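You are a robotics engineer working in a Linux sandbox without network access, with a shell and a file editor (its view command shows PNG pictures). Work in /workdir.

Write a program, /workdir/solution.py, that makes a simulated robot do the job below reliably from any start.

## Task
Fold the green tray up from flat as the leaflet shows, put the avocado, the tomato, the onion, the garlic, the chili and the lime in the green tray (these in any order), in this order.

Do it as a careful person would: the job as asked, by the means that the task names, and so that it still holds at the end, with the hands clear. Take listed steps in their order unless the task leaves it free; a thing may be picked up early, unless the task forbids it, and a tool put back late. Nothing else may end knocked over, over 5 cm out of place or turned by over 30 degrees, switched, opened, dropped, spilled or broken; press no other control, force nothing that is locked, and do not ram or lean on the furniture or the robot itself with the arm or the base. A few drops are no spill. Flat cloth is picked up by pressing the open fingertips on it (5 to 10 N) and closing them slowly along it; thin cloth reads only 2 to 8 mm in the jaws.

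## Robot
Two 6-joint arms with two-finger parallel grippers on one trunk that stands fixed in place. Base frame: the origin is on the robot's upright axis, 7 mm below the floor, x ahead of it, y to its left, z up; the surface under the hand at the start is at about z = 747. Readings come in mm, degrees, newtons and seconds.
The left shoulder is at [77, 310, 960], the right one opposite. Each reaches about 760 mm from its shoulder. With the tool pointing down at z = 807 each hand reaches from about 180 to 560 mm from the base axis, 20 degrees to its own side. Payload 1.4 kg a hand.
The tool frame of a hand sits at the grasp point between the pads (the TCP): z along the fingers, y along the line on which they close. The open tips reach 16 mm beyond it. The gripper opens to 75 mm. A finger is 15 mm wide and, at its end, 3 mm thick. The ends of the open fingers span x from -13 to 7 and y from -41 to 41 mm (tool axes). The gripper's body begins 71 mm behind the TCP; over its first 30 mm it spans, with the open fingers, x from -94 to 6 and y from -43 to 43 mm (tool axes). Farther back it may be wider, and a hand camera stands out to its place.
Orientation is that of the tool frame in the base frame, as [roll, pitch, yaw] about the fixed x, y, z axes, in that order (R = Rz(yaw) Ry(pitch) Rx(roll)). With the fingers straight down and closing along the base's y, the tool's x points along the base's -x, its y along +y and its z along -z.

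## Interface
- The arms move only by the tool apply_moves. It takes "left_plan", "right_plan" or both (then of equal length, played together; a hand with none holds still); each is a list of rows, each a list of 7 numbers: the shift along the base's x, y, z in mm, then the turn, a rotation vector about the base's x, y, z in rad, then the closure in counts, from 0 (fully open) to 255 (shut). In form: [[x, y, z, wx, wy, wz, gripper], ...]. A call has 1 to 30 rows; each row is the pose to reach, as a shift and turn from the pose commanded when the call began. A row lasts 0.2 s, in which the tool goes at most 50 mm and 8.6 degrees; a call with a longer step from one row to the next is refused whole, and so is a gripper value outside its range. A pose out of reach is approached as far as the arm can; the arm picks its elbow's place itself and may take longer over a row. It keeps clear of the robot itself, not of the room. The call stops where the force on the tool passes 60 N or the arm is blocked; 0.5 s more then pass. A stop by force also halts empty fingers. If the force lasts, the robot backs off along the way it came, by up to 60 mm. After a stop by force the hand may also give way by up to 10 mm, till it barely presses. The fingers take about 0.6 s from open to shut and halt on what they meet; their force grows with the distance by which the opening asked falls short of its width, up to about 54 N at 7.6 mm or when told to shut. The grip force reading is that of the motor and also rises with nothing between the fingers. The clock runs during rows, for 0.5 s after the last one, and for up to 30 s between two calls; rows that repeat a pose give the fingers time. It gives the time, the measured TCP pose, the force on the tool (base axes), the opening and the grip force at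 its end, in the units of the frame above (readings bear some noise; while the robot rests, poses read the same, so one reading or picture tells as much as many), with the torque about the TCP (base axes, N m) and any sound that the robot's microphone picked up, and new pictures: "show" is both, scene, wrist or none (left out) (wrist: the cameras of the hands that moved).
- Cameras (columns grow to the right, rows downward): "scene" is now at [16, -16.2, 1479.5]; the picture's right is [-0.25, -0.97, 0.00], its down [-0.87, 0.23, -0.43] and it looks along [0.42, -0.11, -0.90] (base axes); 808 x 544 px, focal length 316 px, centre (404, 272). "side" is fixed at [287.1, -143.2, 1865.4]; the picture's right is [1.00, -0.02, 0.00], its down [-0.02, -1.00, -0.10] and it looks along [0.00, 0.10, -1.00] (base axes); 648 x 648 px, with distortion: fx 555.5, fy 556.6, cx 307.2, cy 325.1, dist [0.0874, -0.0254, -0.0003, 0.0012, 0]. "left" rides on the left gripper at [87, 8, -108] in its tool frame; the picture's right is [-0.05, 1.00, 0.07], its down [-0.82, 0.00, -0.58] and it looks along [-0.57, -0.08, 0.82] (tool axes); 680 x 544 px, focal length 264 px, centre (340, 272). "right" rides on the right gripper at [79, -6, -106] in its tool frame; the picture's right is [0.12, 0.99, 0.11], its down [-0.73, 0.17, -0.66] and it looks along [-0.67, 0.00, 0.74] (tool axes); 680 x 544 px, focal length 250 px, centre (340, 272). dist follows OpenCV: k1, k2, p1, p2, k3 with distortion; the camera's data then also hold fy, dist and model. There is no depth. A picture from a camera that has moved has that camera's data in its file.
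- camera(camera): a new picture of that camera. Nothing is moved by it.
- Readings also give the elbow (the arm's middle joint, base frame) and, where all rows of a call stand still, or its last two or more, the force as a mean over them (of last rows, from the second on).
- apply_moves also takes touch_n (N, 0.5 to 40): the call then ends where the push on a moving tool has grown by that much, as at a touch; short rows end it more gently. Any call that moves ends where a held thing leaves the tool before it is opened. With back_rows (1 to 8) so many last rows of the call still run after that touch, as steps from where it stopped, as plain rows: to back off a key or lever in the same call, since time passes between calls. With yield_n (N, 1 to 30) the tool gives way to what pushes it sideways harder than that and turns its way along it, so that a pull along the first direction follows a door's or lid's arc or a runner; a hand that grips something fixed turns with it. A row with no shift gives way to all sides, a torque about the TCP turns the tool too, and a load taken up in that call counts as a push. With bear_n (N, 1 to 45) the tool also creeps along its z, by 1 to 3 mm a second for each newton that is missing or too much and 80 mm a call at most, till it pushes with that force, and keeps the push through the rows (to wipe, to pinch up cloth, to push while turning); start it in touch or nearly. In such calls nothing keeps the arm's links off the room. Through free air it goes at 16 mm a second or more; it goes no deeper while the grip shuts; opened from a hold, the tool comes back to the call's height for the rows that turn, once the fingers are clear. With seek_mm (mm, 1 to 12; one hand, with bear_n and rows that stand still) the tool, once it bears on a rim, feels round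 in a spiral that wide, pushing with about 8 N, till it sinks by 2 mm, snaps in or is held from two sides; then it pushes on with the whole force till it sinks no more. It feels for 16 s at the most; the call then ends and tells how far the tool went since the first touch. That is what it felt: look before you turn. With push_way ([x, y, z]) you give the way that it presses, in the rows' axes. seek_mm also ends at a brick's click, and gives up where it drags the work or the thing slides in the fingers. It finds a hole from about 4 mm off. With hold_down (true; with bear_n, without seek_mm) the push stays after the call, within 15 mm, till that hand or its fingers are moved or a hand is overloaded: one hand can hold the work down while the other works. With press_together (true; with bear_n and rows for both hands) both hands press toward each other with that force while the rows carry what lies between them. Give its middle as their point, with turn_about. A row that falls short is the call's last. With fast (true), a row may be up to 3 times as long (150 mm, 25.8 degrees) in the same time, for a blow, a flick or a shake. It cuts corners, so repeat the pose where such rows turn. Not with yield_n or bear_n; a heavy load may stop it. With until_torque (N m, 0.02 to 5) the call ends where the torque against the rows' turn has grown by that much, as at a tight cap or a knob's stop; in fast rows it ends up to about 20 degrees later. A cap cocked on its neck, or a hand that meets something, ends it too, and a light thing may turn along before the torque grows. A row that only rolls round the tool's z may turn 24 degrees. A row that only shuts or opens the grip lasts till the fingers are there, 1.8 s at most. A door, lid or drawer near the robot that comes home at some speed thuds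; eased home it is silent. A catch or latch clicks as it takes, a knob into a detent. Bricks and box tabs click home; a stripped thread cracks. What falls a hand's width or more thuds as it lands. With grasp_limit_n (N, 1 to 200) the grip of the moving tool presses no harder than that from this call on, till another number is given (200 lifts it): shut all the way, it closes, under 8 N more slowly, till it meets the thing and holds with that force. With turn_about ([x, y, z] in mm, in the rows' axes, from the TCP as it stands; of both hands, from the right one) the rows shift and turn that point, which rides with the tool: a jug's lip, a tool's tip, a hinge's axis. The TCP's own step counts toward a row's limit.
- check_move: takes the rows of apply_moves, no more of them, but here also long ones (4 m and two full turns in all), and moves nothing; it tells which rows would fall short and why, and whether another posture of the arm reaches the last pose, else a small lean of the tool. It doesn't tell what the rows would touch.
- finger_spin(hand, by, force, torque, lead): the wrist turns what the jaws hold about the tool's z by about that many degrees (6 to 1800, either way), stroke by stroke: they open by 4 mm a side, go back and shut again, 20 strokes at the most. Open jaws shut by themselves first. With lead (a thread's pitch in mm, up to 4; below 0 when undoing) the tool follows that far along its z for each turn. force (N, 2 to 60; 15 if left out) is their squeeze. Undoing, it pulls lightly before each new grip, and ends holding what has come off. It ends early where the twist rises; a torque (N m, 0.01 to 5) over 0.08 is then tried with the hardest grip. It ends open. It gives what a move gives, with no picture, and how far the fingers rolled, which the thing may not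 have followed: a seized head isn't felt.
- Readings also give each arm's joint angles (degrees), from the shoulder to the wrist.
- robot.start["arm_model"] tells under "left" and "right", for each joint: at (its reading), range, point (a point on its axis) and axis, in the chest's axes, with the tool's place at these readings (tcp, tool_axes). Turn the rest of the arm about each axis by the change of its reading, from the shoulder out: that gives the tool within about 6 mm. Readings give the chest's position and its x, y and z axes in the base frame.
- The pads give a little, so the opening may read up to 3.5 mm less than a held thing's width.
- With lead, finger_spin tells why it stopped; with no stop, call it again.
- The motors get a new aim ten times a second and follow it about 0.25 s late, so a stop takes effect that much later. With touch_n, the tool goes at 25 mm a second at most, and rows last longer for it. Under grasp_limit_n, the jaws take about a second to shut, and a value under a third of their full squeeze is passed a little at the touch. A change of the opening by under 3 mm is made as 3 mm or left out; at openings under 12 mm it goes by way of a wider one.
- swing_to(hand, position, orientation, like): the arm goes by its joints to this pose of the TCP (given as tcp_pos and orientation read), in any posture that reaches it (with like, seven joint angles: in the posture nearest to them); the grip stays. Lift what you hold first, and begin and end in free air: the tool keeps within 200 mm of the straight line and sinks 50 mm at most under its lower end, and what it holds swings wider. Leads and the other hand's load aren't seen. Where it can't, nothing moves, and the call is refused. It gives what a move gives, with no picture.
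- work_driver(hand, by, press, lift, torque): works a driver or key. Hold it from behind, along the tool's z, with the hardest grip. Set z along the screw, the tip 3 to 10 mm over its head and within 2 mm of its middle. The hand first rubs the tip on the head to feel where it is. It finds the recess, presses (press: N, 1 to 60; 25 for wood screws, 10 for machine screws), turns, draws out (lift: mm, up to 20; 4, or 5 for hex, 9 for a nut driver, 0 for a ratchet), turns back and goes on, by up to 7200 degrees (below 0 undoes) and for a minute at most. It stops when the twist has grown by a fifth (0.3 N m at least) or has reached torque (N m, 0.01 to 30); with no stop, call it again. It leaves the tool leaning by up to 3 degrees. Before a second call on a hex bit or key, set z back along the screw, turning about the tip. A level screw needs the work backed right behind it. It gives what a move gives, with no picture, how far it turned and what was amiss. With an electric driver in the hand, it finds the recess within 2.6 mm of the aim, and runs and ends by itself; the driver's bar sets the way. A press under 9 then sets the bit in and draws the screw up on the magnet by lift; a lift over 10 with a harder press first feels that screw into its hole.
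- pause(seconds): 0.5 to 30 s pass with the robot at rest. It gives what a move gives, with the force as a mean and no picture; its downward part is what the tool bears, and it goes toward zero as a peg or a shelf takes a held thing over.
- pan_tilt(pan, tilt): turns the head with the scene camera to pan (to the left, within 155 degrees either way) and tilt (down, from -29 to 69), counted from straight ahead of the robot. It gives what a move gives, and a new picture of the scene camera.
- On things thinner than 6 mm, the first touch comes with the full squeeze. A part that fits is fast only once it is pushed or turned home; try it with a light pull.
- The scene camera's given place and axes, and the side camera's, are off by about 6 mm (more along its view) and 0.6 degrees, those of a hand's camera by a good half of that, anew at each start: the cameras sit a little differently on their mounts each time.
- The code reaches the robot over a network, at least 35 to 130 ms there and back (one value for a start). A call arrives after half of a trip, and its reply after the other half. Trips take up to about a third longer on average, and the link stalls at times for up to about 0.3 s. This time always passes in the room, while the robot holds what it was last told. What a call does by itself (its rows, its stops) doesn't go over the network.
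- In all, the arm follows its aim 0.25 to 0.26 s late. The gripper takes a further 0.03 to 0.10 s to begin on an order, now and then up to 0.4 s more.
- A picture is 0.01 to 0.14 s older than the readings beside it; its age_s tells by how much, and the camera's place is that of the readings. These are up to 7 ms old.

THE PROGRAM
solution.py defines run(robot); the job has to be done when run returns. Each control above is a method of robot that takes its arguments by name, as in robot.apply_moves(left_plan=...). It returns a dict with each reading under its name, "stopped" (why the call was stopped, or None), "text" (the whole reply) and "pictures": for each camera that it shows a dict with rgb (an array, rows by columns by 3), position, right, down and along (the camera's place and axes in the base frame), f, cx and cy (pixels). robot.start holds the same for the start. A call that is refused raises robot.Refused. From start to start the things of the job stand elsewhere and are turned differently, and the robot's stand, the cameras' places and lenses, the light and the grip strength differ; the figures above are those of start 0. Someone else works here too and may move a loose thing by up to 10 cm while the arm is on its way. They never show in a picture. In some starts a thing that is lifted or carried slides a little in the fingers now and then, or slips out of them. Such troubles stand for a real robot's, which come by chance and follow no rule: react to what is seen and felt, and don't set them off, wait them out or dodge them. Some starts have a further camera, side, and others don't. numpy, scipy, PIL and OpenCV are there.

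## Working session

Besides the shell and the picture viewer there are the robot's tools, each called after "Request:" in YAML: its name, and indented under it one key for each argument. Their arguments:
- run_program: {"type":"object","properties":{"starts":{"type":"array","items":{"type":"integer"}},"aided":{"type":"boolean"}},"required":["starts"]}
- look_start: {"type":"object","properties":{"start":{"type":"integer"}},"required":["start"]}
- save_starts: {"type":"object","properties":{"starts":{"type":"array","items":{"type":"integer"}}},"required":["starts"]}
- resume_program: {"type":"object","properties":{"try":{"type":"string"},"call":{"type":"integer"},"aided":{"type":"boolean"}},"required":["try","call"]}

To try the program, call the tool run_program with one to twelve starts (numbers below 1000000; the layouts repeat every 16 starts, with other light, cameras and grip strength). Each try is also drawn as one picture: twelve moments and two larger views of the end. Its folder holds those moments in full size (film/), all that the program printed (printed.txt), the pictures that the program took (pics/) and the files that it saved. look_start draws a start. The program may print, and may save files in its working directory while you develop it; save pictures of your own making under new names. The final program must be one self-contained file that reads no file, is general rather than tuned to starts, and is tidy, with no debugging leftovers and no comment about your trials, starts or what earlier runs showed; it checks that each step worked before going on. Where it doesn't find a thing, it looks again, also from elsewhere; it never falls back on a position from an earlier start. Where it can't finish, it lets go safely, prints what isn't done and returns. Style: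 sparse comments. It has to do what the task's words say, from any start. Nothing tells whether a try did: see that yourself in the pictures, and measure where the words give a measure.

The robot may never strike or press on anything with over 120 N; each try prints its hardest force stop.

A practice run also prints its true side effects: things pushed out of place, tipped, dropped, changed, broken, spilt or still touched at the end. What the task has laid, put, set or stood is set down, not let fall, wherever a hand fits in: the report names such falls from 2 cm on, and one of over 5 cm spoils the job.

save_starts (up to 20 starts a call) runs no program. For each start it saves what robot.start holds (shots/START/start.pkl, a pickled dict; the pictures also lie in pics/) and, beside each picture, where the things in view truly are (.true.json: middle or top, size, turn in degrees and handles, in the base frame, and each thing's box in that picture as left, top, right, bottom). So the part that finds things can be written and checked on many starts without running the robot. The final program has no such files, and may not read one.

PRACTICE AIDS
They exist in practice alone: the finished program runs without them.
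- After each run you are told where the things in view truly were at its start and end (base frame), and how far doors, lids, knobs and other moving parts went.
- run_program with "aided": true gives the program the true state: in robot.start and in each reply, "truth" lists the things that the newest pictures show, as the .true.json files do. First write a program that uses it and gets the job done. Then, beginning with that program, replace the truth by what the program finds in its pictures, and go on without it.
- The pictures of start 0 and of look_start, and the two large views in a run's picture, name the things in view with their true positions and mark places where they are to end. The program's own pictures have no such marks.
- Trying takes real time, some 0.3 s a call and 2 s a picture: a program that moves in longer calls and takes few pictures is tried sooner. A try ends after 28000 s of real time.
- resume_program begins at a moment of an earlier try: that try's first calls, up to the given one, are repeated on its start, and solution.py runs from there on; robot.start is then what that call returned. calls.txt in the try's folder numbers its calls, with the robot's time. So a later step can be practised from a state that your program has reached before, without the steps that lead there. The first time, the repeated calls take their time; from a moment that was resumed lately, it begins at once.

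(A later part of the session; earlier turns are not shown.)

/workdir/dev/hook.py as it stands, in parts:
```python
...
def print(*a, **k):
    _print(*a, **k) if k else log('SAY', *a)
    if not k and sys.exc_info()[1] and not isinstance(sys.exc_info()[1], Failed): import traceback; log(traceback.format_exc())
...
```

Request:
run_program:
  starts: [189,190,191,192,193,194,195,196,197,198,199,203]

```text
start 189: the program ran to its end; ended at 892 s after 493 calls; force stops 0; side effects: none; picture: runs/134_start189/film.png
truly, at the start (base frame, mm): green tray middle [356.0, -64.0, 733.0], turned -75.0 degrees; avocado middle [565.0, 387.0, 757.0], turned -79.0 degrees; green tray inside top [360.0, -63.0, 735.0], turned -75.0 degrees; tomato middle [612.0, -229.0, 752.0], turned -96.0 degrees; onion middle [676.0, -391.0, 757.0], turned -106.0 degrees; garlic middle [535.0, -364.0, 753.0], turned -22.0 degrees; chili middle [292.0, 532.0, 741.0], turned 180.0 degrees; lime middle [435.0, 381.0, 755.0], turned -15.0 degrees; green tray right front ear middle [292.0, -257.0, 733.0], turned to 0.0 degrees (shut 90.0, open 0.0); green tray right inner wall middle [413.0, -276.0, 733.0], turned to 0.0 degrees (shut 90.0, open 0.0); green tray right wall top middle [405.0, -248.0, 733.0], turned to 0.0 degrees (shut 90.0, open 0.0); green tray right outer wall middle [397.0, -219.0, 733.0], turned to 0.0 degrees (shut 90.0, open 0.0); green tray left inner wall middle [299.0, 148.0, 733.0], turned to 0.0 degrees (shut 90.0, open 0.0); green tray left wall top middle [307.0, 119.0, 733.0], turned to 0.0 degrees (shut 90.0, open 0.0); green tray right back ear middle [508.0, -199.0, 733.0], turned to 0.0 degrees (shut 90.0, open 0.0); green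 tray front wall middle [246.0, -94.0, 733.0], turned to 0.0 degrees (shut 90.0, open 0.0)
truly, at the end (base frame, mm): green tray middle [376.0, -96.0, 733.0], turned -84.0 degrees; avocado middle [396.0, -26.0, 760.0], turned -174.0 degrees; green tray inside top [380.0, -95.0, 735.0], turned -84.0 degrees; tomato middle [409.0, -167.0, 755.0], turned -73.0 degrees; onion middle [410.0, -115.0, 761.0], turned 3.0 degrees; garlic middle [352.0, -190.0, 756.0], turned 127.0 degrees; chili middle [325.0, -21.0, 744.0], turned 91.0 degrees; lime middle [329.0, -96.0, 758.0], turned -9.0 degrees; green tray right wall top middle [388.0, -225.0, 786.0], turned to 91.0 degrees (shut 90.0, open 0.0); green tray right front ear middle [341.0, -230.0, 759.0], turned to 89.7 degrees (shut 90.0, open 0.0); green tray right outer wall middle [389.0, -229.0, 760.0], turned to 89.5 degrees (shut 90.0, open 0.0); green tray right inner wall middle [388.0, -222.0, 760.0], turned to 88.3 degrees (shut 90.0, open 0.0); green tray right back ear middle [436.0, -221.0, 759.0], turned to 89.7 degrees (shut 90.0, open 0.0); green tray front wall middle [289.0, -104.0, 760.0], turned to 89.4 degrees (shut 90.0, open 0.0)
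truly, parts that move: green tray right front ear turns from 90 (shut) to 0 (open) degrees: 0 at the start, -10.4 to 155.8 on the way, 89.7 at the end; green tray right inner wall turns from 90 (shut) to 0 (open) degrees: 0 at the start, 0 to 109.6 on the way, 88.3 at the end; green tray right wall top turns from 90 (shut) to 0 (open) degrees: 0 at the start, 0 to 98.8 on the way, 91 at the end; green tray right outer wall turns from 90 (shut) to 0 (open) degrees: 0 at the start, 0 to 90.5 on the way, 89.5 at the end; green tray left inner wall turns from 90 (shut) to 0 (open) degrees: 0 at the start, 0 to 109.9 on the way, 89.9 at the end; green tray left wall top turns from 90 (shut) to 0 (open) degrees: 0 at the start, 0 to 98.2 on the way, 89.3 at the end; green tray right back ear turns from 90 (shut) to 0 (open) degrees: 0 at the start, -31.2 to 158.1 on the way, 89.7 at the end; green tray front wall turns from 90 (shut) to 0 (open) degrees: 0 at the start, 0 to 139.6 on the way, 89.4 at the end
The tray is folded and packed.

start 190: the program ran to its end; ended at 930 s after 501 calls; force stops 0; side effects: none; picture: runs/134_start190/film.png
truly, at the start (base frame, mm): green tray middle [386.0, 158.0, 740.0], turned -77.0 degrees; avocado middle [454.0, 430.0, 767.0], turned -67.0 degrees; green tray inside top [390.0, 159.0, 742.0], turned -77.0 degrees; tomato middle [542.0, -159.0, 759.0], turned -47.0 degrees; onion middle [663.0, -125.0, 767.0], turned -133.0 degrees; garlic middle [289.0, -248.0, 760.0], turned -166.0 degrees; chili middle [280.0, 477.0, 749.0], turned 175.0 degrees; lime middle [375.0, 521.0, 761.0], turned 5.0 degrees; green tray left outer wall middle [349.0, 314.0, 740.0], turned to 0.0 degrees (shut 90.0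, open 0.0); green tray left wall top middle [342.0, 343.0, 740.0], turned to 0.0 degrees (shut 90.0, open 0.0); green tray left inner wall middle [335.0, 371.0, 740.0], turned to 0.0 degrees (shut 90.0, open 0.0); green tray left back ear middle [456.0, 349.0, 740.0], turned to 0.0 degrees (shut 90.0, open 0.0); green tray left front ear middle [238.0, 297.0, 740.0], turned to 0.0 degrees (shut 90.0, open 0.0); green tray back wall middle [496.0, 184.0, 740.0], turned to 0.0 degrees (shut 90.0, open 0.0); green tray front wall middle [276.0, 132.0, 740.0], turned to 0.0 degrees (shut 90.0, open 0.0); leaflet middle [658.0, 164.0, 871.0], turned -73.0 degrees
truly, at the end (base frame, mm): green tray middle [373.0, 92.0, 740.0], turned -86.0 degrees; avocado middle [396.0, 160.0, 770.0], turned -175.0 degrees; green tray inside top [377.0, 92.0, 742.0], turned -86.0 degrees; tomato middle [350.0, 4.0, 762.0], turned 91.0 degrees; onion middle [383.0, 93.0, 770.0], turned 143.0 degrees; garlic middle [420.0, 28.0, 763.0], turned -174.0 degrees; chili middle [326.0, 170.0, 752.0], turned 90.0 degrees; lime middle [328.0, 90.0, 764.0], turned -6.0 degrees; green tray left wall top middle [364.0, 222.0, 793.0], turned to 89.6 degrees (shut 90.0, open 0.0); green tray left outer wall middle [364.0, 225.0, 767.0], turned to 89.5 degrees (shut 90.0, open 0.0); green tray left front ear middle [317.0, 218.0, 766.0], turned to 89.7 degrees (shut 90.0, open 0.0); green tray left inner wall middle [364.0, 218.0, 767.0], turned to 89.6 degrees (shut 90.0, open 0.0); green tray left back ear middle [411.0, 225.0, 766.0], turned to 89.7 degrees (shut 90.0, open 0.0); green tray front wall middle [287.0, 86.0, 767.0], turned to 89.4 degrees (shut 90.0, open 0.0)
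truly, parts that move: green tray left outer wall turns from 90 (shut) to 0 (open) degrees: 0 at the start, 0 to 92.5 on the way, 89.5 at the end; green tray left wall top turns from 90 (shut) to 0 (open) degrees: 0 at the start, 0 to 99.5 on the way, 89.6 at the end; green tray left inner wall turns from 90 (shut) to 0 (open) degrees: 0 at the start, 0 to 109.7 on the way, 89.6 at the end; green tray left back ear turns from 90 (shut) to 0 (open) degrees: 0 at the start, -23.4 to 156.8 on the way, 89.7 at the end; green tray left front ear turns from 90 (shut) to 0 (open) degrees: 0 at the start, -12.9 to 154.1 on the way, 89.7 at the end; green tray back wall turns from 90 (shut) to 0 (open) degrees: 0 at the start, 0 to 144.6 on the way, 89.4 at the end; green tray front wall turns from 90 (shut) to 0 (open) degrees: 0 at the start, 0 to 140.9 on the way, 89.4 at the end; green tray right front ear turns from 90 (shut) to 0 (open) degrees: 0 at the start, -12.9 to 153 on the way, 89.7 at the end
The tray is folded and packed.

start 191: the program ran to its end; ended at 911 s after 505 calls; force stops 0; side effects: none; picture: runs/134_start191/film.png
truly, at the start (base frame, mm): green tray middle [415.0, 62.0, 745.0], turned -89.0 degrees; avocado middle [569.0, 374.0, 771.0], turned -21.0 degrees; green tray inside top [419.0, 62.0, 747.0], turned -89.0 degrees; tomato middle [578.0, -247.0, 766.0], turned -123.0 degrees; onion middle [697.0, -250.0, 773.0], turned 178.0 degrees; garlic middle [437.0, -262.0, 765.0], turned 50.0 degrees; chili middle [428.0, 408.0, 754.0], turned 21.0 degrees; lime middle [435.0, 533.0, 767.0], turned 8.0 degrees; green tray right inner wall middle [418.0, -157.0, 745.0], turned to 0.0 degrees (shut 90.0, open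 0.0); green tray right front ear middle [306.0, -108.0, 745.0], turned to 0.0 degrees (shut 90.0, open 0.0); green tray right wall top middle [418.0, -128.0, 745.0], turned to 0.0 degrees (shut 90.0, open 0.0); green tray left front ear middle [301.0, 230.0, 745.0], turned to 0.0 degrees (shut 90.0, open 0.0); green tray left inner wall middle [412.0, 282.0, 745.0], turned to 0.0 degrees (shut 90.0, open 0.0); green tray left wall top middle [413.0, 252.0, 745.0], turned to 0.0 degrees (shut 90.0, open 0.0); green tray right outer wall middle [417.0, -98.0, 745.0], turned to 0.0 degrees (shut 90.0, open 0.0); green tray left outer wall middle [413.0, 222.0, 745.0], turned to 0.0 degrees (shut 90.0, open 0.0)
truly, at the end (base frame, mm): green tray middle [385.0, 66.0, 745.0], turned -87.0 degrees; avocado middle [347.0, 135.0, 774.0], turned 12.0 degrees; green tray inside top [389.0, 66.0, 747.0], turned -87.0 degrees; tomato middle [426.0, 69.0, 769.0], turned 22.0 degrees; onion middle [420.0, 0.0, 775.0], turned 167.0 degrees; garlic middle [358.0, -24.0, 768.0], turned 136.0 degrees; chili middle [422.0, 139.0, 757.0], turned -82.0 degrees; lime middle [342.0, 67.0, 770.0], turned -38.0 degrees; green tray left wall top middle [379.0, 196.0, 798.0], turned to 90.7 degrees (shut 90.0, open 0.0); green tray left front ear middle [332.0, 194.0, 771.0], turned to 89.7 degrees (shut 90.0, open 0.0); green tray left outer wall middle [379.0, 199.0, 772.0], turned to 89.5 degrees (shut 90.0, open 0.0); green tray left inner wall middle [380.0, 192.0, 772.0], turned to 88.5 degrees (shut 90.0, open 0.0); green tray left back ear middle [427.0, 198.0, 771.0], turned to 89.7 degrees (shut 90.0, open 0.0)
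truly, parts that move: green tray right inner wall turns from 90 (shut) to 0 (open) degrees: 0 at the start, 0 to 109.6 on the way, 88.8 at the end; green tray right front ear turns from 90 (shut) to 0 (open) degrees: 0 at the start, -17.2 to 153.2 on the way, 89.7 at the end; green tray right wall top turns from 90 (shut) to 0 (open) degrees: 0 at the start, 0 to 98.3 on the way, 90.4 at the end; green tray left front ear turns from 90 (shut) to 0 (open) degrees: 0 at the start, -17.2 to 154.5 on the way, 89.7 at the end; green tray left inner wall turns from 90 (shut) to 0 (open) degrees: 0 at the start, 0 to 109.5 on the way, 88.5 at the end; green tray left wall top turns from 90 (shut) to 0 (open) degrees: 0 at the start, 0 to 97.8 on the way, 90.7 at the end; green tray right outer wall turns from 90 (shut) to 0 (open) degrees: 0 at the start, 0 to 90.5 on the way, 89.5 at the end; green tray left outer wall turns from 90 (shut) to 0 (open) degrees: 0 at the start, 0 to 91.5 on the way, 89.5 at the end
Looking again: the jaws missed the tomato.
The tray is folded and packed.

start 192: the program ran to its end; ended at 923 s after 504 calls; force stops 0; side effects: none; picture: runs/134_start192/film.png
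truly, at the start (base frame, mm): green tray middle [370.0, -15.0, 748.0], turned -85.0 degrees; avocado middle [597.0, 242.0, 775.0], turned 74.0 degrees; green tray inside top [374.0, -14.0, 750.0], turned -85.0 degrees; tomato middle [350.0, -342.0, 767.0], turned -90.0 degrees; onion middle [455.0, -477.0, 772.0], turned -125.0 degrees; garlic middle [223.0, -307.0, 768.0], turned -151.0 degrees; chili middle [387.0, 342.0, 758.0], turned -102.0 degrees; lime middle [492.0, 311.0, 770.0], turned 25.0 degrees; green tray right wall top middle [385.0, -204.0, 748.0], turned to 0.0 degrees (shut 90.0, open 0.0); green tray right outer wall middle [383.0, -174.0, 748.0], turned to 0.0 degrees (shut 90.0, open 0.0); green tray right inner wall middle [388.0, -233.0, 748.0], turned to 0.0 degrees (shut 90.0, open 0.0); green tray right front ear middle [272.0, -192.0, 748.0], turned to 0.0 degrees (shut 90.0, open 0.0); green tray right back ear middle [495.0, -174.0, 748.0], turned to 0.0 degrees (shut 90.0, open 0.0); green tray front wall middle [257.0, -24.0, 748.0], turned to 0.0 degrees (shut 90.0, open 0.0); green tray left inner wall middle [352.0, 204.0, 748.0], turned to 0.0 degrees (shut 90.0, open 0.0); green tray back wall middle [482.0, -5.0, 748.0], turned to 0.0 degrees (shut 90.0, open 0.0)
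truly, at the end (base frame, mm): green tray middle [377.0, -26.0, 748.0], turned -91.0 degrees; avocado middle [353.0, 42.0, 777.0], turned -28.0 degrees; green tray inside top [381.0, -26.0, 750.0], turned -91.0 degrees; tomato middle [344.0, -106.0, 770.0], turned 28.0 degrees; onion middle [409.0, -96.0, 775.0], turned -92.0 degrees; garlic middle [409.0, -33.0, 771.0], turned -87.0 degrees; chili middle [423.0, 45.0, 761.0], turned 91.0 degrees; lime middle [331.0, -30.0, 773.0], turned 4.0 degrees; green tray right wall top middle [375.0, -156.0, 801.0], turned to 90.4 degrees (shut 90.0, open 0.0); green tray right front ear middle [328.0, -155.0, 774.0], turned to 89.7 degrees (shut 90.0, open 0.0); green tray right outer wall middle [375.0, -160.0, 775.0], turned to 89.5 degrees (shut 90.0, open 0.0); green tray right inner wall middle [375.0, -152.0, 775.0], turned to 88.9 degrees (shut 90.0, open 0.0); green tray right back ear middle [423.0, -157.0, 774.0], turned to 89.7 degrees (shut 90.0, open 0.0); green tray left wall top middle [379.0, 104.0, 801.0], turned to 89.4 degrees (shut 90.0, open 0.0); green tray left front ear middle [332.0, 105.0, 774.0], turned to 89.7 degrees (shut 90.0, open 0.0); green tray left outer wall middle [379.0, 108.0, 775.0], turned to 89.5 degrees (shut 90.0, open 0.0)
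truly, parts that move: green tray right wall top turns from 90 (shut) to 0 (open) degrees: 0 at the start, 0 to 99.2 on the way, 90.4 at the end; green tray right outer wall turns from 90 (shut) to 0 (open) degrees: 0 at the start, 0 to 90.5 on the way, 89.5 at the end; green tray right inner wall turns from 90 (shut) to 0 (open) degrees: 0 at the start, 0 to 109 on the way, 88.9 at the end; green tray right front ear turns from 90 (shut) to 0 (open) degrees: 0 at the start, -14.2 to 153.9 on the way, 89.7 at the end; green tray right back ear turns from 90 (shut) to 0 (open) degrees: 0 at the start, -25 to 157.9 on the way, 89.7 at the end; green tray front wall turns from 90 (shut) to 0 (open) degrees: 0 at the start, 0 to 141.5 on the way, 89.4 at the end; green tray left inner wall turns from 90 (shut) to 0 (open) degrees: 0 at the start, 0 to 109.7 on the way, 89.8 at the end; green tray back wall turns from 90 (shut) to 0 (open) degrees: 0 at the start, 0 to 145.2 on the way, 89.4 at the end
The tray is folded and packed.

start 193: the program ran to its end; ended at 986 s after 539 calls; force stops 0; side effects: none; picture: runs/134_start193/film.png
truly, at the start (base frame, mm): green tray middle [446.0, 11.0, 746.0], turned -64.0 degrees; avocado middle [643.0, 235.0, 771.0], turned -98.0 degrees; green tray inside top [450.0, 13.0, 747.0], turned -64.0 degrees; tomato middle [520.0, -429.0, 763.0], turned -92.0 degrees; onion middle [410.0, -456.0, 769.0], turned 20.0 degrees; garlic middle [759.0, -372.0, 766.0], turned -17.0 degrees; chili middle [523.0, 235.0, 755.0], turned -115.0 degrees; lime middle [500.0, 404.0, 765.0], turned -1.0 degrees; green tray front wall middle [345.0, -38.0, 746.0], turned to 0.0 degrees (shut 90.0, open 0.0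); green tray right front ear middle [420.0, -190.0, 746.0], turned to 0.0 degrees (shut 90.0, open 0.0); green tray left inner wall middle [350.0, 208.0, 746.0], turned to 0.0 degrees (shut 90.0, open 0.0); green tray right outer wall middle [516.0, -133.0, 746.0], turned to 0.0 degrees (shut 90.0, open 0.0); green tray left wall top middle [363.0, 182.0, 746.0], turned to 0.0 degrees (shut 90.0, open 0.0); green tray right wall top middle [530.0, -160.0, 746.0], turned to 0.0 degrees (shut 90.0, open 0.0); green tray right inner wall middle [542.0, -186.0, 746.0], turned to 0.0 degrees (shut 90.0, open 0.0); green tray left back ear middle [473.0, 212.0, 746.0], turned to 0.0 degrees (shut 90.0, open 0.0)
truly, at the end (base frame, mm): green tray middle [375.0, -25.0, 746.0], turned -88.0 degrees; avocado middle [403.0, 35.0, 774.0], turned -81.0 degrees; green tray inside top [379.0, -25.0, 747.0], turned -88.0 degrees; tomato middle [331.0, -95.0, 766.0], turned -55.0 degrees; onion middle [408.0, -114.0, 772.0], turned 135.0 degrees; garlic middle [424.0, -67.0, 769.0], turned 104.0 degrees; chili middle [330.0, 69.0, 758.0], turned 156.0 degrees; lime middle [325.0, 17.0, 768.0], turned -3.0 degrees; green tray right wall top middle [379.0, -155.0, 799.0], turned to 89.5 degrees (shut 90.0, open 0.0); green tray right front ear middle [331.0, -157.0, 771.0], turned to 89.7 degrees (shut 90.0, open 0.0); green tray right outer wall middle [379.0, -159.0, 772.0], turned to 89.5 degrees (shut 90.0, open 0.0); green tray right inner wall middle [379.0, -152.0, 773.0], turned to 89.7 degrees (shut 90.0, open 0.0); green tray right back ear middle [426.0, -154.0, 771.0], turned to 89.7 degrees (shut 90.0, open 0.0); green tray left wall top middle [372.0, 105.0, 799.0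], turned to 90.3 degrees (shut 90.0, open 0.0); green tray left front ear middle [324.0, 104.0, 771.0], turned to 89.7 degrees (shut 90.0, open 0.0); green tray left outer wall middle [371.0, 108.0, 772.0], turned to 89.5 degrees (shut 90.0, open 0.0)
truly, parts that move: green tray front wall turns from 90 (shut) to 0 (open) degrees: 0 at the start, -0.1 to 141.9 on the way, 89.2 at the end; green tray right front ear turns from 90 (shut) to 0 (open) degrees: 0 at the start, -16.1 to 153.5 on the way, 89.7 at the end; green tray left inner wall turns from 90 (shut) to 0 (open) degrees: 0 at the start, 0 to 110.3 on the way, 88.9 at the end; green tray right outer wall turns from 90 (shut) to 0 (open) degrees: 0 at the start, 0 to 90.5 on the way, 89.5 at the end; green tray left wall top turns from 90 (shut) to 0 (open) degrees: 0 at the start, 0 to 98.5 on the way, 90.3 at the end; green tray right wall top turns from 90 (shut) to 0 (open) degrees: 0 at the start, 0 to 98.2 on the way, 89.5 at the end; green tray right inner wall turns from 90 (shut) to 0 (open) degrees: 0 at the start, 0 to 110.1 on the way, 89.7 at the end; green tray left back ear turns from 90 (shut) to 0 (open) degrees: 0 at the start, -21.4 to 157.5 on the way, 89.7 at the end
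The tray is folded and packed.

start 194: the program ran to its end; ended at 908 s after 488 calls; force stops 0; side effects: none; picture: runs/134_start194/film.png
truly, at the start (base frame, mm): green tray middle [333.0, 113.0, 732.0], turned -84.0 degrees; avocado middle [451.0, 402.0, 758.0], turned -3.0 degrees; green tray inside top [337.0, 114.0, 733.0], turned -84.0 degrees; tomato middle [592.0, -202.0, 750.0], turned -70.0 degrees; onion middle [442.0, -235.0, 758.0], turned 167.0 degrees; garlic middle [426.0, -323.0, 752.0], turned -28.0 degrees; chili middle [333.0, 551.0, 741.0], turned 34.0 degrees; lime middle [361.0, 417.0, 753.0], turned -49.0 degrees; green tray left wall top middle [313.0, 302.0, 732.0], turned to 0.0 degrees (shut 90.0, open 0.0); green tray left outer wall middle [316.0, 273.0, 732.0], turned to 0.0 degrees (shut 90.0, open 0.0); green tray left inner wall middle [310.0, 331.0, 732.0], turned to 0.0 degrees (shut 90.0, open 0.0); green tray left back ear middle [427.0, 293.0, 732.0], turned to 0.0 degrees (shut 90.0, open 0.0); green tray left front ear middle [204.0, 270.0, 732.0], turned to 0.0 degrees (shut 90.0, open 0.0); green tray back wall middle [446.0, 125.0, 732.0], turned to 0.0 degrees (shut 90.0, open 0.0); green tray front wall middle [221.0, 101.0, 732.0], turned to 0.0 degrees (shut 90.0, open 0.0); green tray right inner wall middle [357.0, -105.0, 732.0], turned to 0.0 degrees (shut 90.0, open 0.0)
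truly, at the end (base frame, mm): green tray middle [374.0, 84.0, 732.0], turned -88.0 degrees; avocado middle [356.0, 159.0, 761.0], turned -56.0 degrees; green tray inside top [378.0, 84.0, 733.0], turned -88.0 degrees; tomato middle [409.0, 83.0, 753.0], turned 82.0 degrees; onion middle [339.0, 14.0, 761.0], turned 159.0 degrees; garlic middle [410.0, 16.0, 755.0], turned -24.0 degrees; chili middle [413.0, 156.0, 744.0], turned -87.0 degrees; lime middle [324.0, 93.0, 756.0], turned 14.0 degrees; green tray left wall top middle [370.0, 214.0, 785.0], turned to 91.8 degrees (shut 90.0, open 0.0); green tray left front ear middle [323.0, 213.0, 757.0], turned to 89.7 degrees (shut 90.0, open 0.0); green tray left outer wall middle [370.0, 218.0, 758.0], turned to 89.5 degrees (shut 90.0, open 0.0); green tray left inner wall middle [370.0, 210.0, 758.0], turned to 87.4 degrees (shut 90.0, open 0.0); green tray left back ear middle [418.0, 215.0, 757.0], turned to 89.7 degrees (shut 90.0, open 0.0); green tray front wall middle [287.0, 82.0, 758.0], turned to 89.4 degrees (shut 90.0, open 0.0)
truly, parts that move: green tray left wall top turns from 90 (shut) to 0 (open) degrees: 0 at the start, 0 to 99 on the way, 91.8 at the end; green tray left outer wall turns from 90 (shut) to 0 (open) degrees: 0 at the start, 0 to 91.7 on the way, 89.5 at the end; green tray left inner wall turns from 90 (shut) to 0 (open) degrees: 0 at the start, 0 to 110.8 on the way, 87.4 at the end; green tray left back ear turns from 90 (shut) to 0 (open) degrees: 0 at the start, -25.7 to 157.4 on the way, 89.7 at the end; green tray left front ear turns from 90 (shut) to 0 (open) degrees: 0 at the start, -11.5 to 154.5 on the way, 89.7 at the end; green tray back wall turns from 90 (shut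) to 0 (open) degrees: 0 at the start, 0 to 145.4 on the way, 89.4 at the end; green tray front wall turns from 90 (shut) to 0 (open) degrees: 0 at the start, 0 to 140.2 on the way, 89.4 at the end; green tray right inner wall turns from 90 (shut) to 0 (open) degrees: 0 at the start, 0 to 110.7 on the way, 88.2 at the end
The tray is folded and packed.

start 195: the program ran to its end; ended at 877 s after 488 calls; force stops 0; side effects: none; picture: runs/134_start195/film.png
truly, at the start (base frame, mm): green tray middle [382.0, -29.0, 746.0], turned 94.0 degrees; avocado middle [399.0, 370.0, 772.0], turned 105.0 degrees; green tray inside top [378.0, -29.0, 748.0], turned 94.0 degrees; tomato middle [398.0, -356.0, 766.0], turned -92.0 degrees; onion middle [302.0, -308.0, 774.0], turned 109.0 degrees; garlic middle [579.0, -528.0, 766.0], turned 151.0 degrees; chili middle [569.0, 189.0, 754.0], turned -22.0 degrees; lime middle [351.0, 259.0, 766.0], turned 17.0 degrees; green tray left back ear middle [283.0, -206.0, 746.0], turned to 0.0 degrees (shut 90.0, open 0.0); green tray left outer wall middle [394.0, -188.0, 746.0], turned to 0.0 degrees (shut 90.0, open 0.0); green tray left wall top middle [396.0, -218.0, 746.0], turned to 0.0 degrees (shut 90.0, open 0.0); green tray back wall middle [269.0, -37.0, 746.0], turned to 0.0 degrees (shut 90.0, open 0.0); green tray left inner wall middle [398.0, -247.0, 746.0], turned to 0.0 degrees (shut 90.0, open 0.0); green tray left front ear middle [506.0, -189.0, 746.0], turned to 0.0 degrees (shut 90.0, open 0.0); green tray right inner wall middle [365.0, 190.0, 746.0], turned to 0.0 degrees (shut 90.0, open 0.0); green tray front wall middle [495.0, -20.0, 746.0], turned to 0.0 degrees (shut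 90.0, open 0.0)
truly, at the end (base frame, mm): green tray middle [379.0, -34.0, 746.0], turned 95.0 degrees; avocado middle [402.0, 38.0, 775.0], turned -167.0 degrees; green tray inside top [375.0, -34.0, 748.0], turned 95.0 degrees; tomato middle [353.0, -118.0, 769.0], turned 31.0 degrees; onion middle [432.0, -104.0, 777.0], turned 116.0 degrees; garlic middle [322.0, -41.0, 769.0], turned 160.0 degrees; chili middle [395.0, -21.0, 757.0], turned -4.0 degrees; lime middle [323.0, 30.0, 769.0], turned 8.0 degrees; green tray left wall top middle [390.0, -163.0, 799.0], turned to 89.3 degrees (shut 90.0, open 0.0); green tray left back ear middle [342.0, -167.0, 772.0], turned to 89.7 degrees (shut 90.0, open 0.0); green tray left outer wall middle [390.0, -167.0, 773.0], turned to 89.5 degrees (shut 90.0, open 0.0); green tray left inner wall middle [389.0, -160.0, 773.0], turned to 89.9 degrees (shut 90.0, open 0.0); green tray left front ear middle [437.0, -160.0, 772.0], turned to 89.7 degrees (shut 90.0, open 0.0); green tray right wall top middle [369.0, 96.0, 799.0], turned to 90.3 degrees (shut 90.0, open 0.0); green tray right outer wall middle [369.0, 99.0, 773.0], turned to 89.5 degrees (shut 90.0, open 0.0); green tray right back ear middle [321.0, 92.0, 772.0], turned to 89.7 degrees (shut 90.0, open 0.0)
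truly, parts that move: green tray left back ear turns from 90 (shut) to 0 (open) degrees: 0 at the start, -9.9 to 154.5 on the way, 89.7 at the end; green tray left outer wall turns from 90 (shut) to 0 (open) degrees: 0 at the start, 0 to 90.5 on the way, 89.5 at the end; green tray left wall top turns from 90 (shut) to 0 (open) degrees: 0 at the start, 0 to 99.7 on the way, 89.3 at the end; green tray back wall turns from 90 (shut) to 0 (open) degrees: 0 at the start, 0 to 139.4 on the way, 89.4 at the end; green tray left inner wall turns from 90 (shut) to 0 (open) degrees: 0 at the start, 0 to 110.3 on the way, 89.9 at the end; green tray left front ear turns from 90 (shut) to 0 (open) degrees: 0 at the start, -15.9 to 157.8 on the way, 89.7 at the end; green tray right inner wall turns from 90 (shut) to 0 (open) degrees: 0 at the start, 0 to 110.8 on the way, 88.9 at the end; green tray front wall turns from 90 (shut) to 0 (open) degrees: 0 at the start, 0 to 142 on the way, 89.4 at the end
The tray is folded and packed.

start 196: the program ran to its end; ended at 1100 s after 624 calls; force stops 1, the hardest at 60 N; side effects: none; picture: runs/134_start196/film.png
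truly, at the start (base frame, mm): green tray middle [331.0, 140.0, 746.0], turned -53.0 degrees; avocado middle [529.0, 498.0, 771.0], turned 78.0 degrees; green tray inside top [335.0, 142.0, 748.0], turned -53.0 degrees; tomato middle [549.0, -183.0, 764.0], turned -92.0 degrees; onion middle [644.0, -305.0, 772.0], turned 61.0 degrees; garlic middle [343.0, -215.0, 766.0], turned -149.0 degrees; chili middle [297.0, 494.0, 756.0], turned 114.0 degrees; lime middle [399.0, 489.0, 768.0], turned -35.0 degrees; green tray front wall middle [241.0, 72.0, 746.0], turned to 0.0 degrees (shut 90.0, open 0.0); green tray right front ear middle [342.0, -63.0, 746.0], turned to 0.0 degrees (shut 90.0, open 0.0); green tray right outer wall middle [427.0, 11.0, 746.0], turned to 0.0 degrees (shut 90.0, open 0.0); green tray right wall top middle [444.0, -13.0, 746.0], turned to 0.0 degrees (shut 90.0, open 0.0); green tray left back ear middle [321.0, 342.0, 746.0], turned to 0.0 degrees (shut 90.0, open 0.0); green tray right inner wall middle [462.0, -37.0, 746.0], turned to 0.0 degrees (shut 90.0, open 0.0); green tray left outer wall middle [236.0, 268.0, 746.0], turned to 0.0 degrees (shut 90.0, open 0.0); green tray left wall top middle [218.0, 292.0, 746.0], turned to 0.0 degrees (shut 90.0, open 0.0)
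truly, at the end (base frame, mm): green tray middle [373.0, 62.0, 746.0], turned -82.0 degrees; avocado middle [342.0, 133.0, 774.0], turned -46.0 degrees; green tray inside top [377.0, 63.0, 748.0], turned -82.0 degrees; tomato middle [353.0, -24.0, 767.0], turned 53.0 degrees; onion middle [402.0, 59.0, 775.0], turned 159.0 degrees; garlic middle [419.0, 1.0, 769.0], turned -158.0 degrees; chili middle [408.0, 133.0, 759.0], turned -89.0 degrees; lime middle [328.0, 59.0, 771.0], turned -5.0 degrees; green tray left wall top middle [355.0, 191.0, 799.0], turned to 89.4 degrees (shut 90.0, open 0.0); green tray left outer wall middle [355.0, 195.0, 773.0], turned to 89.5 degrees (shut 90.0, open 0.0); green tray left front ear middle [308.0, 185.0, 772.0], turned to 89.7 degrees (shut 90.0, open 0.0); green tray left inner wall middle [356.0, 187.0, 773.0], turned to 89.8 degrees (shut 90.0, open 0.0); green tray left back ear middle [402.0, 198.0, 772.0], turned to 89.7 degrees (shut 90.0, open 0.0); green tray right front ear middle [344.0, -73.0, 772.0], turned to 89.7 degrees (shut 90.0, open 0.0); green tray right wall top middle [391.0, -67.0, 799.0], turned to 90.5 degrees (shut 90.0, open 0.0)
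truly, parts that move: green tray front wall turns from 90 (shut) to 0 (open) degrees: 0 at the start, 0 to 141.6 on the way, 89.3 at the end; green tray right front ear turns from 90 (shut) to 0 (open) degrees: 0 at the start, -14.5 to 153.7 on the way, 89.7 at the end; green tray right outer wall turns from 90 (shut) to 0 (open) degrees: 0 at the start, -4.7 to 90.5 on the way, 89.5 at the end; green tray right wall top turns from 90 (shut) to 0 (open) degrees: 0 at the start, 0 to 98 on the way, 90.5 at the end; green tray left back ear turns from 90 (shut) to 0 (open) degrees: 0 at the start, -24.7 to 157.8 on the way, 89.7 at the end; green tray right inner wall turns from 90 (shut) to 0 (open) degrees: 0 at the start, 0 to 110.1 on the way, 88.7 at the end; green tray left outer wall turns from 90 (shut) to 0 (open) degrees: 0 at the start, 0 to 93.9 on the way, 89.5 at the end; green tray left wall top turns from 90 (shut) to 0 (open) degrees: 0 at the start, 0 to 98.1 on the way, 89.4 at the end
Beginning a step anew: stopped in row 6 (left hand): the force on the tool passed its limit at 60 N (the readings are from after the stop); the commanded pose is now the measured one.
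The tray is folded and packed.

start 197: the program ran to its end; ended at 968 s after 520 calls; force stops 0; side effects: none; picture: runs/134_start197/film.png
truly, at the start (base frame, mm): green tray middle [444.0, 46.0, 738.0], turned 75.0 degrees; avocado middle [274.0, 443.0, 765.0], turned 54.0 degrees; green tray inside top [440.0, 47.0, 740.0], turned 75.0 degrees; tomato middle [691.0, -188.0, 757.0], turned -44.0 degrees; onion middle [778.0, -310.0, 765.0], turned 145.0 degrees; garlic middle [543.0, -276.0, 759.0], turned -124.0 degrees; chili middle [344.0, 343.0, 748.0], turned -121.0 degrees; lime middle [560.0, 506.0, 758.0], turned 15.0 degrees; green tray right back ear middle [379.0, 237.0, 738.0], turned to 0.0 degrees (shut 90.0, open 0.0); green tray back wall middle [334.0, 74.0, 738.0], turned to 0.0 degrees (shut 90.0, open 0.0); green tray right outer wall middle [484.0, 200.0, 738.0], turned to 0.0 degrees (shut 90.0, open 0.0); green tray right wall top middle [492.0, 229.0, 738.0], turned to 0.0 degrees (shut 90.0, open 0.0); green tray right inner wall middle [499.0, 258.0, 738.0], turned to 0.0 degrees (shut 90.0, open 0.0); green tray right front ear middle [595.0, 181.0, 738.0], turned to 0.0 degrees (shut 90.0, open 0.0); green tray front wall middle [553.0, 17.0, 738.0], turned to 0.0 degrees (shut 90.0, open 0.0); green tray left back ear middle [293.0, -90.0, 738.0], turned to 0.0 degrees (shut 90.0, open 0.0)
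truly, at the end (base frame, mm): green tray middle [383.0, 48.0, 738.0], turned 89.0 degrees; avocado middle [357.0, 114.0, 768.0], turned -29.0 degrees; green tray inside top [379.0, 48.0, 740.0], turned 89.0 degrees; tomato middle [413.0, -23.0, 760.0], turned -64.0 degrees; onion middle [417.0, 36.0, 770.0], turned -129.0 degrees; garlic middle [352.0, -42.0, 762.0], turned -28.0 degrees; chili middle [426.0, 122.0, 751.0], turned 89.0 degrees; lime middle [323.0, 46.0, 761.0], turned 3.0 degrees; green tray right wall top middle [384.0, 178.0, 791.0], turned to 94.4 degrees (shut 90.0, open 0.0); green tray right back ear middle [337.0, 179.0, 764.0], turned to 89.7 degrees (shut 90.0, open 0.0); green tray right outer wall middle [384.0, 181.0, 765.0], turned to 89.5 degrees (shut 90.0, open 0.0); green tray right inner wall middle [384.0, 174.0, 765.0], turned to 84.8 degrees (shut 90.0, open 0.0); green tray right front ear middle [432.0, 177.0, 764.0], turned to 89.7 degrees (shut 90.0, open 0.0); green tray left wall top middle [381.0, -82.0, 792.0], turned to 89.7 degrees (shut 90.0, open 0.0); green tray left back ear middle [333.0, -81.0, 764.0], turned to 89.7 degrees (shut 90.0, open 0.0); green tray left outer wall middle [381.0, -86.0, 765.0], turned to 89.5 degrees (shut 90.0, open 0.0)
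truly, parts that move: green tray right back ear turns from 90 (shut) to 0 (open) degrees: 0 at the start, -11.6 to 153.4 on the way, 89.7 at the end; green tray back wall turns from 90 (shut) to 0 (open) degrees: 0 at the start, 0 to 140.2 on the way, 89.3 at the end; green tray right outer wall turns from 90 (shut) to 0 (open) degrees: 0 at the start, 0 to 93.4 on the way, 89.5 at the end; green tray right wall top turns from 90 (shut) to 0 (open) degrees: 0 at the start, 0 to 98.8 on the way, 94.4 at the end; green tray right inner wall turns from 90 (shut) to 0 (open) degrees: 0 at the start, 0 to 110.4 on the way, 84.8 at the end; green tray right front ear turns from 90 (shut) to 0 (open) degrees: 0 at the start, -16.5 to 156.1 on the way, 89.7 at the end; green tray front wall turns from 90 (shut) to 0 (open) degrees: 0 at the start, 0 to 142.1 on the way, 89.3 at the end; green tray left back ear turns from 90 (shut) to 0 (open) degrees: 0 at the start, -11.6 to 151.8 on the way, 89.7 at the end
The tray is folded and packed.

start 198: the program ran to its end; ended at 905 s after 500 calls; force stops 0; side effects: none; picture: runs/134_start198/film.png
truly, at the start (base frame, mm): green tray middle [393.0, -8.0, 735.0], turned -68.0 degrees; avocado middle [553.0, 333.0, 761.0], turned -124.0 degrees; green tray inside top [397.0, -6.0, 737.0], turned -68.0 degrees; tomato middle [610.0, -233.0, 754.0], turned -93.0 degrees; onion middle [467.0, -336.0, 760.0], turned 80.0 degrees; garlic middle [562.0, -420.0, 755.0], turned -166.0 degrees; chili middle [215.0, 333.0, 744.0], turned -28.0 degrees; lime middle [367.0, 326.0, 756.0], turned 6.0 degrees; green tray right front ear middle [353.0, -207.0, 735.0], turned to 0.0 degrees (shut 90.0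, open 0.0); green tray right outer wall middle [453.0, -156.0, 735.0], turned to 0.0 degrees (shut 90.0, open 0.0); green tray right wall top middle [464.0, -184.0, 735.0], turned to 0.0 degrees (shut 90.0, open 0.0); green tray right inner wall middle [475.0, -211.0, 735.0], turned to 0.0 degrees (shut 90.0, open 0.0); green tray front wall middle [288.0, -50.0, 735.0], turned to 0.0 degrees (shut 90.0, open 0.0); green tray left front ear middle [226.0, 107.0, 735.0], turned to 0.0 degrees (shut 90.0, open 0.0); green tray left outer wall middle [333.0, 140.0, 735.0], turned to 0.0 degrees (shut 90.0, open 0.0); green tray left wall top middle [322.0, 168.0, 735.0], turned to 0.0 degrees (shut 90.0, open 0.0)
truly, at the end (base frame, mm): green tray middle [386.0, 12.0, 735.0], turned -86.0 degrees; avocado middle [403.0, 81.0, 764.0], turned -175.0 degrees; green tray inside top [390.0, 13.0, 737.0], turned -86.0 degrees; tomato middle [357.0, -14.0, 757.0], turned 21.0 degrees; onion middle [368.0, -76.0, 763.0], turned 177.0 degrees; garlic middle [427.0, -52.0, 758.0], turned 152.0 degrees; chili middle [429.0, 20.0, 747.0], turned 4.0 degrees; lime middle [335.0, 53.0, 759.0], turned -5.0 degrees; green tray left wall top middle [377.0, 142.0, 788.0], turned to 90.2 degrees (shut 90.0, open 0.0); green tray left front ear middle [329.0, 139.0, 761.0], turned to 89.7 degrees (shut 90.0, open 0.0); green tray left outer wall middle [376.0, 146.0, 762.0], turned to 89.5 degrees (shut 90.0, open 0.0); green tray left inner wall middle [377.0, 139.0, 762.0], turned to 89.1 degrees (shut 90.0, open 0.0); green tray left back ear middle [424.0, 146.0, 761.0], turned to 89.7 degrees (shut 90.0, open 0.0); green tray right wall top middle [396.0, -117.0, 788.0], turned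 to 89.5 degrees (shut 90.0, open 0.0); green tray right front ear middle [348.0, -121.0, 761.0], turned to 89.7 degrees (shut 90.0, open 0.0); green tray right outer wall middle [396.0, -121.0, 762.0], turned to 89.5 degrees (shut 90.0, open 0.0)
truly, parts that move: green tray right front ear turns from 90 (shut) to 0 (open) degrees: 0 at the start, -1 to 153.1 on the way, 89.7 at the end; green tray right outer wall turns from 90 (shut) to 0 (open) degrees: 0 at the start, 0 to 90.5 on the way, 89.5 at the end; green tray right wall top turns from 90 (shut) to 0 (open) degrees: 0 at the start, 0 to 98.7 on the way, 89.5 at the end; green tray right inner wall turns from 90 (shut) to 0 (open) degrees: 0 at the start, 0 to 108.1 on the way, 89.7 at the end; green tray front wall turns from 90 (shut) to 0 (open) degrees: 0 at the start, 0 to 140.1 on the way, 89.4 at the end; green tray left front ear turns from 90 (shut) to 0 (open) degrees: 0 at the start, -11.2 to 153.7 on the way, 89.7 at the end; green tray left outer wall turns from 90 (shut) to 0 (open) degrees: 0 at the start, 0 to 91.3 on the way, 89.5 at the end; green tray left wall top turns from 90 (shut) to 0 (open) degrees: 0 at the start, 0 to 99.3 on the way, 90.2 at the end
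The tray is folded and packed.

start 199: the program ran to its end; ended at 911 s after 488 calls; force stops 0; side effects: none; picture: runs/134_start199/film.png
truly, at the start (base frame, mm): green tray middle [497.0, -57.0, 742.0], turned -93.0 degrees; avocado middle [633.0, 425.0, 768.0], turned -23.0 degrees; green tray inside top [501.0, -58.0, 743.0], turned -93.0 degrees; tomato middle [533.0, -403.0, 761.0], turned -107.0 degrees; onion middle [358.0, -442.0, 767.0], turned -68.0 degrees; garlic middle [367.0, -357.0, 762.0], turned -166.0 degrees; chili middle [453.0, 284.0, 751.0], turned 117.0 degrees; lime middle [572.0, 285.0, 763.0], turned 24.0 degrees; green tray right front ear middle [376.0, -220.0, 742.0], turned to 0.0 degrees (shut 90.0, open 0.0); green tray front wall middle [384.0, -51.0, 742.0], turned to 0.0 degrees (shut 90.0, open 0.0); green tray right outer wall middle [488.0, -217.0, 742.0], turned to 0.0 degrees (shut 90.0, open 0.0); green tray right wall top middle [486.0, -247.0, 742.0], turned to 0.0 degrees (shut 90.0, open 0.0); green tray right inner wall middle [484.0, -276.0, 742.0], turned to 0.0 degrees (shut 90.0, open 0.0); green tray left front ear middle [395.0, 118.0, 742.0], turned to 0.0 degrees (shut 90.0, open 0.0); green tray right back ear middle [599.0, -233.0, 742.0], turned to 0.0 degrees (shut 90.0, open 0.0); green tray back wall middle [610.0, -64.0, 742.0], turned to 0.0 degrees (shut 90.0, open 0.0)
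truly, at the end (base frame, mm): green tray middle [382.0, -47.0, 742.0], turned -88.0 degrees; avocado middle [399.0, 19.0, 771.0], turned -93.0 degrees; green tray inside top [386.0, -47.0, 743.0], turned -88.0 degrees; tomato middle [345.0, -114.0, 764.0], turned -73.0 degrees; onion middle [421.0, -115.0, 770.0], turned -42.0 degrees; garlic middle [406.0, -57.0, 765.0], turned -64.0 degrees; chili middle [333.0, 31.0, 754.0], turned 151.0 degrees; lime middle [326.0, -29.0, 766.0], turned -3.0 degrees; green tray right wall top middle [386.0, -177.0, 795.0], turned to 90.1 degrees (shut 90.0, open 0.0); green tray right front ear middle [338.0, -179.0, 767.0], turned to 89.7 degrees (shut 90.0, open 0.0); green tray right outer wall middle [386.0, -181.0, 768.0], turned to 89.5 degrees (shut 90.0, open 0.0); green tray right inner wall middle [386.0, -174.0, 768.0], turned to 89.1 degrees (shut 90.0, open 0.0); green tray right back ear middle [433.0, -176.0, 767.0], turned to 89.7 degrees (shut 90.0, open 0.0); green tray left wall top middle [378.0, 83.0, 795.0], turned to 90.9 degrees (shut 90.0, open 0.0); green tray left front ear middle [331.0, 81.0, 767.0], turned to 89.7 degrees (shut 90.0, open 0.0); green tray left outer wall middle [378.0, 86.0, 768.0], turned to 89.5 degrees (shut 90.0, open 0.0)
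truly, parts that move: green tray right front ear turns from 90 (shut) to 0 (open) degrees: 0 at the start, -10.9 to 154.3 on the way, 89.7 at the end; green tray front wall turns from 90 (shut) to 0 (open) degrees: 0 at the start, 0 to 139.9 on the way, 89.4 at the end; green tray right outer wall turns from 90 (shut) to 0 (open) degrees: 0 at the start, 0 to 90.5 on the way, 89.5 at the end; green tray right wall top turns from 90 (shut) to 0 (open) degrees: 0 at the start, 0 to 98.6 on the way, 90.1 at the end; green tray right inner wall turns from 90 (shut) to 0 (open) degrees: 0 at the start, 0 to 110.5 on the way, 89.1 at the end; green tray left front ear turns from 90 (shut) to 0 (open) degrees: 0 at the start, -10.9 to 153.4 on the way, 89.7 at the end; green tray right back ear turns from 90 (shut) to 0 (open) degrees: 0 at the start, -26 to 157 on the way, 89.7 at the end; green tray back wall turns from 90 (shut) to 0 (open) degrees: 0 at the start, 0 to 145.5 on the way, 89.4 at the end
The tray is folded and packed.

start 203: the program ran to its end; ended at 1114 s after 599 calls; force stops 0; side effects: none; picture: runs/134_start203/film.png
truly, at the start (base frame, mm): green tray middle [491.0, -193.0, 741.0], turned -112.0 degrees; avocado middle [617.0, 340.0, 766.0], turned -32.0 degrees; green tray inside top [495.0, -195.0, 743.0], turned -112.0 degrees; tomato middle [658.0, -465.0, 759.0], turned -143.0 degrees; onion middle [430.0, -574.0, 765.0], turned -21.0 degrees; garlic middle [320.0, -458.0, 761.0], turned -77.0 degrees; chili middle [595.0, 117.0, 750.0], turned -97.0 degrees; lime middle [513.0, 175.0, 763.0], turned -7.0 degrees; green tray right inner wall middle [407.0, -396.0, 741.0], turned to 0.0 degrees (shut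 90.0, open 0.0); green tray right wall top middle [419.0, -369.0, 741.0], turned to 0.0 degrees (shut 90.0, open 0.0); green tray right front ear middle [323.0, -307.0, 741.0], turned to 0.0 degrees (shut 90.0, open 0.0); green tray right outer wall middle [430.0, -341.0, 741.0], turned to 0.0 degrees (shut 90.0, open 0.0); green tray right back ear middle [530.0, -392.0, 741.0], turned to 0.0 degrees (shut 90.0, open 0.0)
truly, at the end (base frame, mm): green tray middle [398.0, -101.0, 741.0], turned -84.0 degrees; avocado middle [416.0, -20.0, 769.0], turned -100.0 degrees; green tray inside top [402.0, -100.0, 743.0], turned -84.0 degrees; tomato middle [351.0, -128.0, 762.0], turned -83.0 degrees; onion middle [383.0, -195.0, 768.0], turned 109.0 degrees; garlic middle [436.0, -165.0, 764.0], turned -40.0 degrees; chili middle [413.0, -97.0, 753.0], turned 36.0 degrees; lime middle [350.0, -37.0, 766.0], turned 4.0 degrees; green tray right front ear middle [365.0, -235.0, 767.0], turned to 89.7 degrees (shut 90.0, open 0.0); green tray right wall top middle [412.0, -230.0, 794.0], turned to 90.4 degrees (shut 90.0, open 0.0); green tray right outer wall middle [412.0, -233.0, 768.0], turned to 89.5 degrees (shut 90.0, open 0.0); green tray right inner wall middle [411.0, -226.0, 768.0], turned to 88.9 degrees (shut 90.0, open 0.0); green tray right back ear middle [459.0, -225.0, 767.0], turned to 89.7 degrees (shut 90.0, open 0.0); green tray front wall middle [312.0, -110.0, 768.0], turned to 89.1 degrees (shut 90.0, open 0.0)
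truly, parts that move: green tray right inner wall turns from 90 (shut) to 0 (open) degrees: 0 at the start, 0 to 109.8 on the way, 88.9 at the end; green tray right wall top turns from 90 (shut) to 0 (open) degrees: 0 at the start, 0 to 99 on the way, 90.4 at the end; green tray right front ear turns from 90 (shut) to 0 (open) degrees: 0 at the start, -16.6 to 155.8 on the way, 89.7 at the end; green tray right outer wall turns from 90 (shut) to 0 (open) degrees: 0 at the start, 0 to 90.5 on the way, 89.5 at the end; green tray right back ear turns from 90 (shut) to 0 (open) degrees: 0 at the start, -20.9 to 156.2 on the way, 89.7 at the end; green tray front wall turns from 90 (shut) to 0 (open) degrees: 0 at the start, 0 to 142.1 on the way, 89.1 at the end; green tray back wall turns from 90 (shut) to 0 (open) degrees: 0 at the start, 0 to 143.7 on the way, 89.3 at the end; green tray left front ear turns from 90 (shut) to 0 (open) degrees: 0 at the start, -16.6 to 151.7 on the way, 89.7 at the end
Looking again: the chili has moved.
The tray is folded and packed.
```

```bash
cd /workdir && ls runs/134_start197 runs/134_start197/film && python3 -c "
from PIL import Image
im=Image.open('runs/134_start197/film.png');print(im.size)
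" && grep -n -i "click\|thud" runs/134_start197/calls.txt | head -20; head -c 1500 runs/134_start197/calls.txt; cat dev/last.sh
```

```text
runs/134_start197:
calls.txt
film
film.png
pics
printed.txt
solution.py

runs/134_start197/film:
00_0s.png
01_41s.png
02_94s.png
03_156s.png
04_285s.png
05_438s.png
06_600s.png
07_681s.png
08_789s.png
09_844s.png
10_961s.png
11_968s.png
(1280, 1000)
1 1.1 s apply_moves
2 3.1 s apply_moves
3 4.4 s pan_tilt
4 4.6 s camera
5 7.8 s apply_moves
6 7.9 s camera
7 9.4 s apply_moves
8 9.6 s camera
9 11.9 s apply_moves
10 12.1 s camera
11 14.3 s apply_moves
12 14.4 s camera
13 16.9 s apply_moves
14 17.0 s camera
15 18.8 s apply_moves
16 18.9 s camera
17 20.8 s apply_moves
18 20.9 s camera
19 22.3 s apply_moves
20 25.3 s apply_moves
21 28.5 s apply_moves
22 28.6 s camera
23 30.0 s apply_moves
24 30.1 s camera
25 32.3 s apply_moves
26 32.4 s camera
27 34.6 s apply_moves
28 34.7 s camera
29 37.1 s apply_moves
30 37.2 s camera
31 39.1 s apply_moves
32 39.2 s camera
33 40.9 s apply_moves
34 41.0 s camera
35 43.4 s apply_moves
36 46.5 s apply_moves
37 47.6 s pan_tilt
38 47.8 s camera
39 53.6 s apply_moves
40 54.4 s apply_moves
41 54.5 s camera
42 56.7 s apply_moves
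43 58.3 s apply_moves
44 59.7 s apply_moves
45 61.4 s apply_moves
46 64.0 s apply_moves
47 64.9 s apply_moves
48 65.0 s camera
49 67.2 s apply_moves
50 68.8 s apply_moves
51 70.2 s apply_moves
52 71.8 s apply_moves
53 78.5 s apply_moves
54 85.2 s apply_moves
55 86.0 s apply_moves
56 86.1 s camera
57 86.4 s camera
58 87.4 s apply_moves
59 89.6 s apply_moves
60 90.4 s apply_moves
61 93.0 s apply_moves
62 94.2 s pan_tilt
63 94.3 s camera
64 99.9 s apply_moves
65 100.1 s camera
66 102.3 s apply_moves
67 103.5 s apply_moves
68 104.8 s apply_moves
69 108.6 s apply_moves
70 111.6 s apply_moves
71 112.7 s apply_moves
72 112.8 s camera
73 114.6 s apply_moves
74 115.9 s apply_moves
75 #!/bin/bash
ls -d /workdir/runs/* | sort | tail -${1:-1}
```

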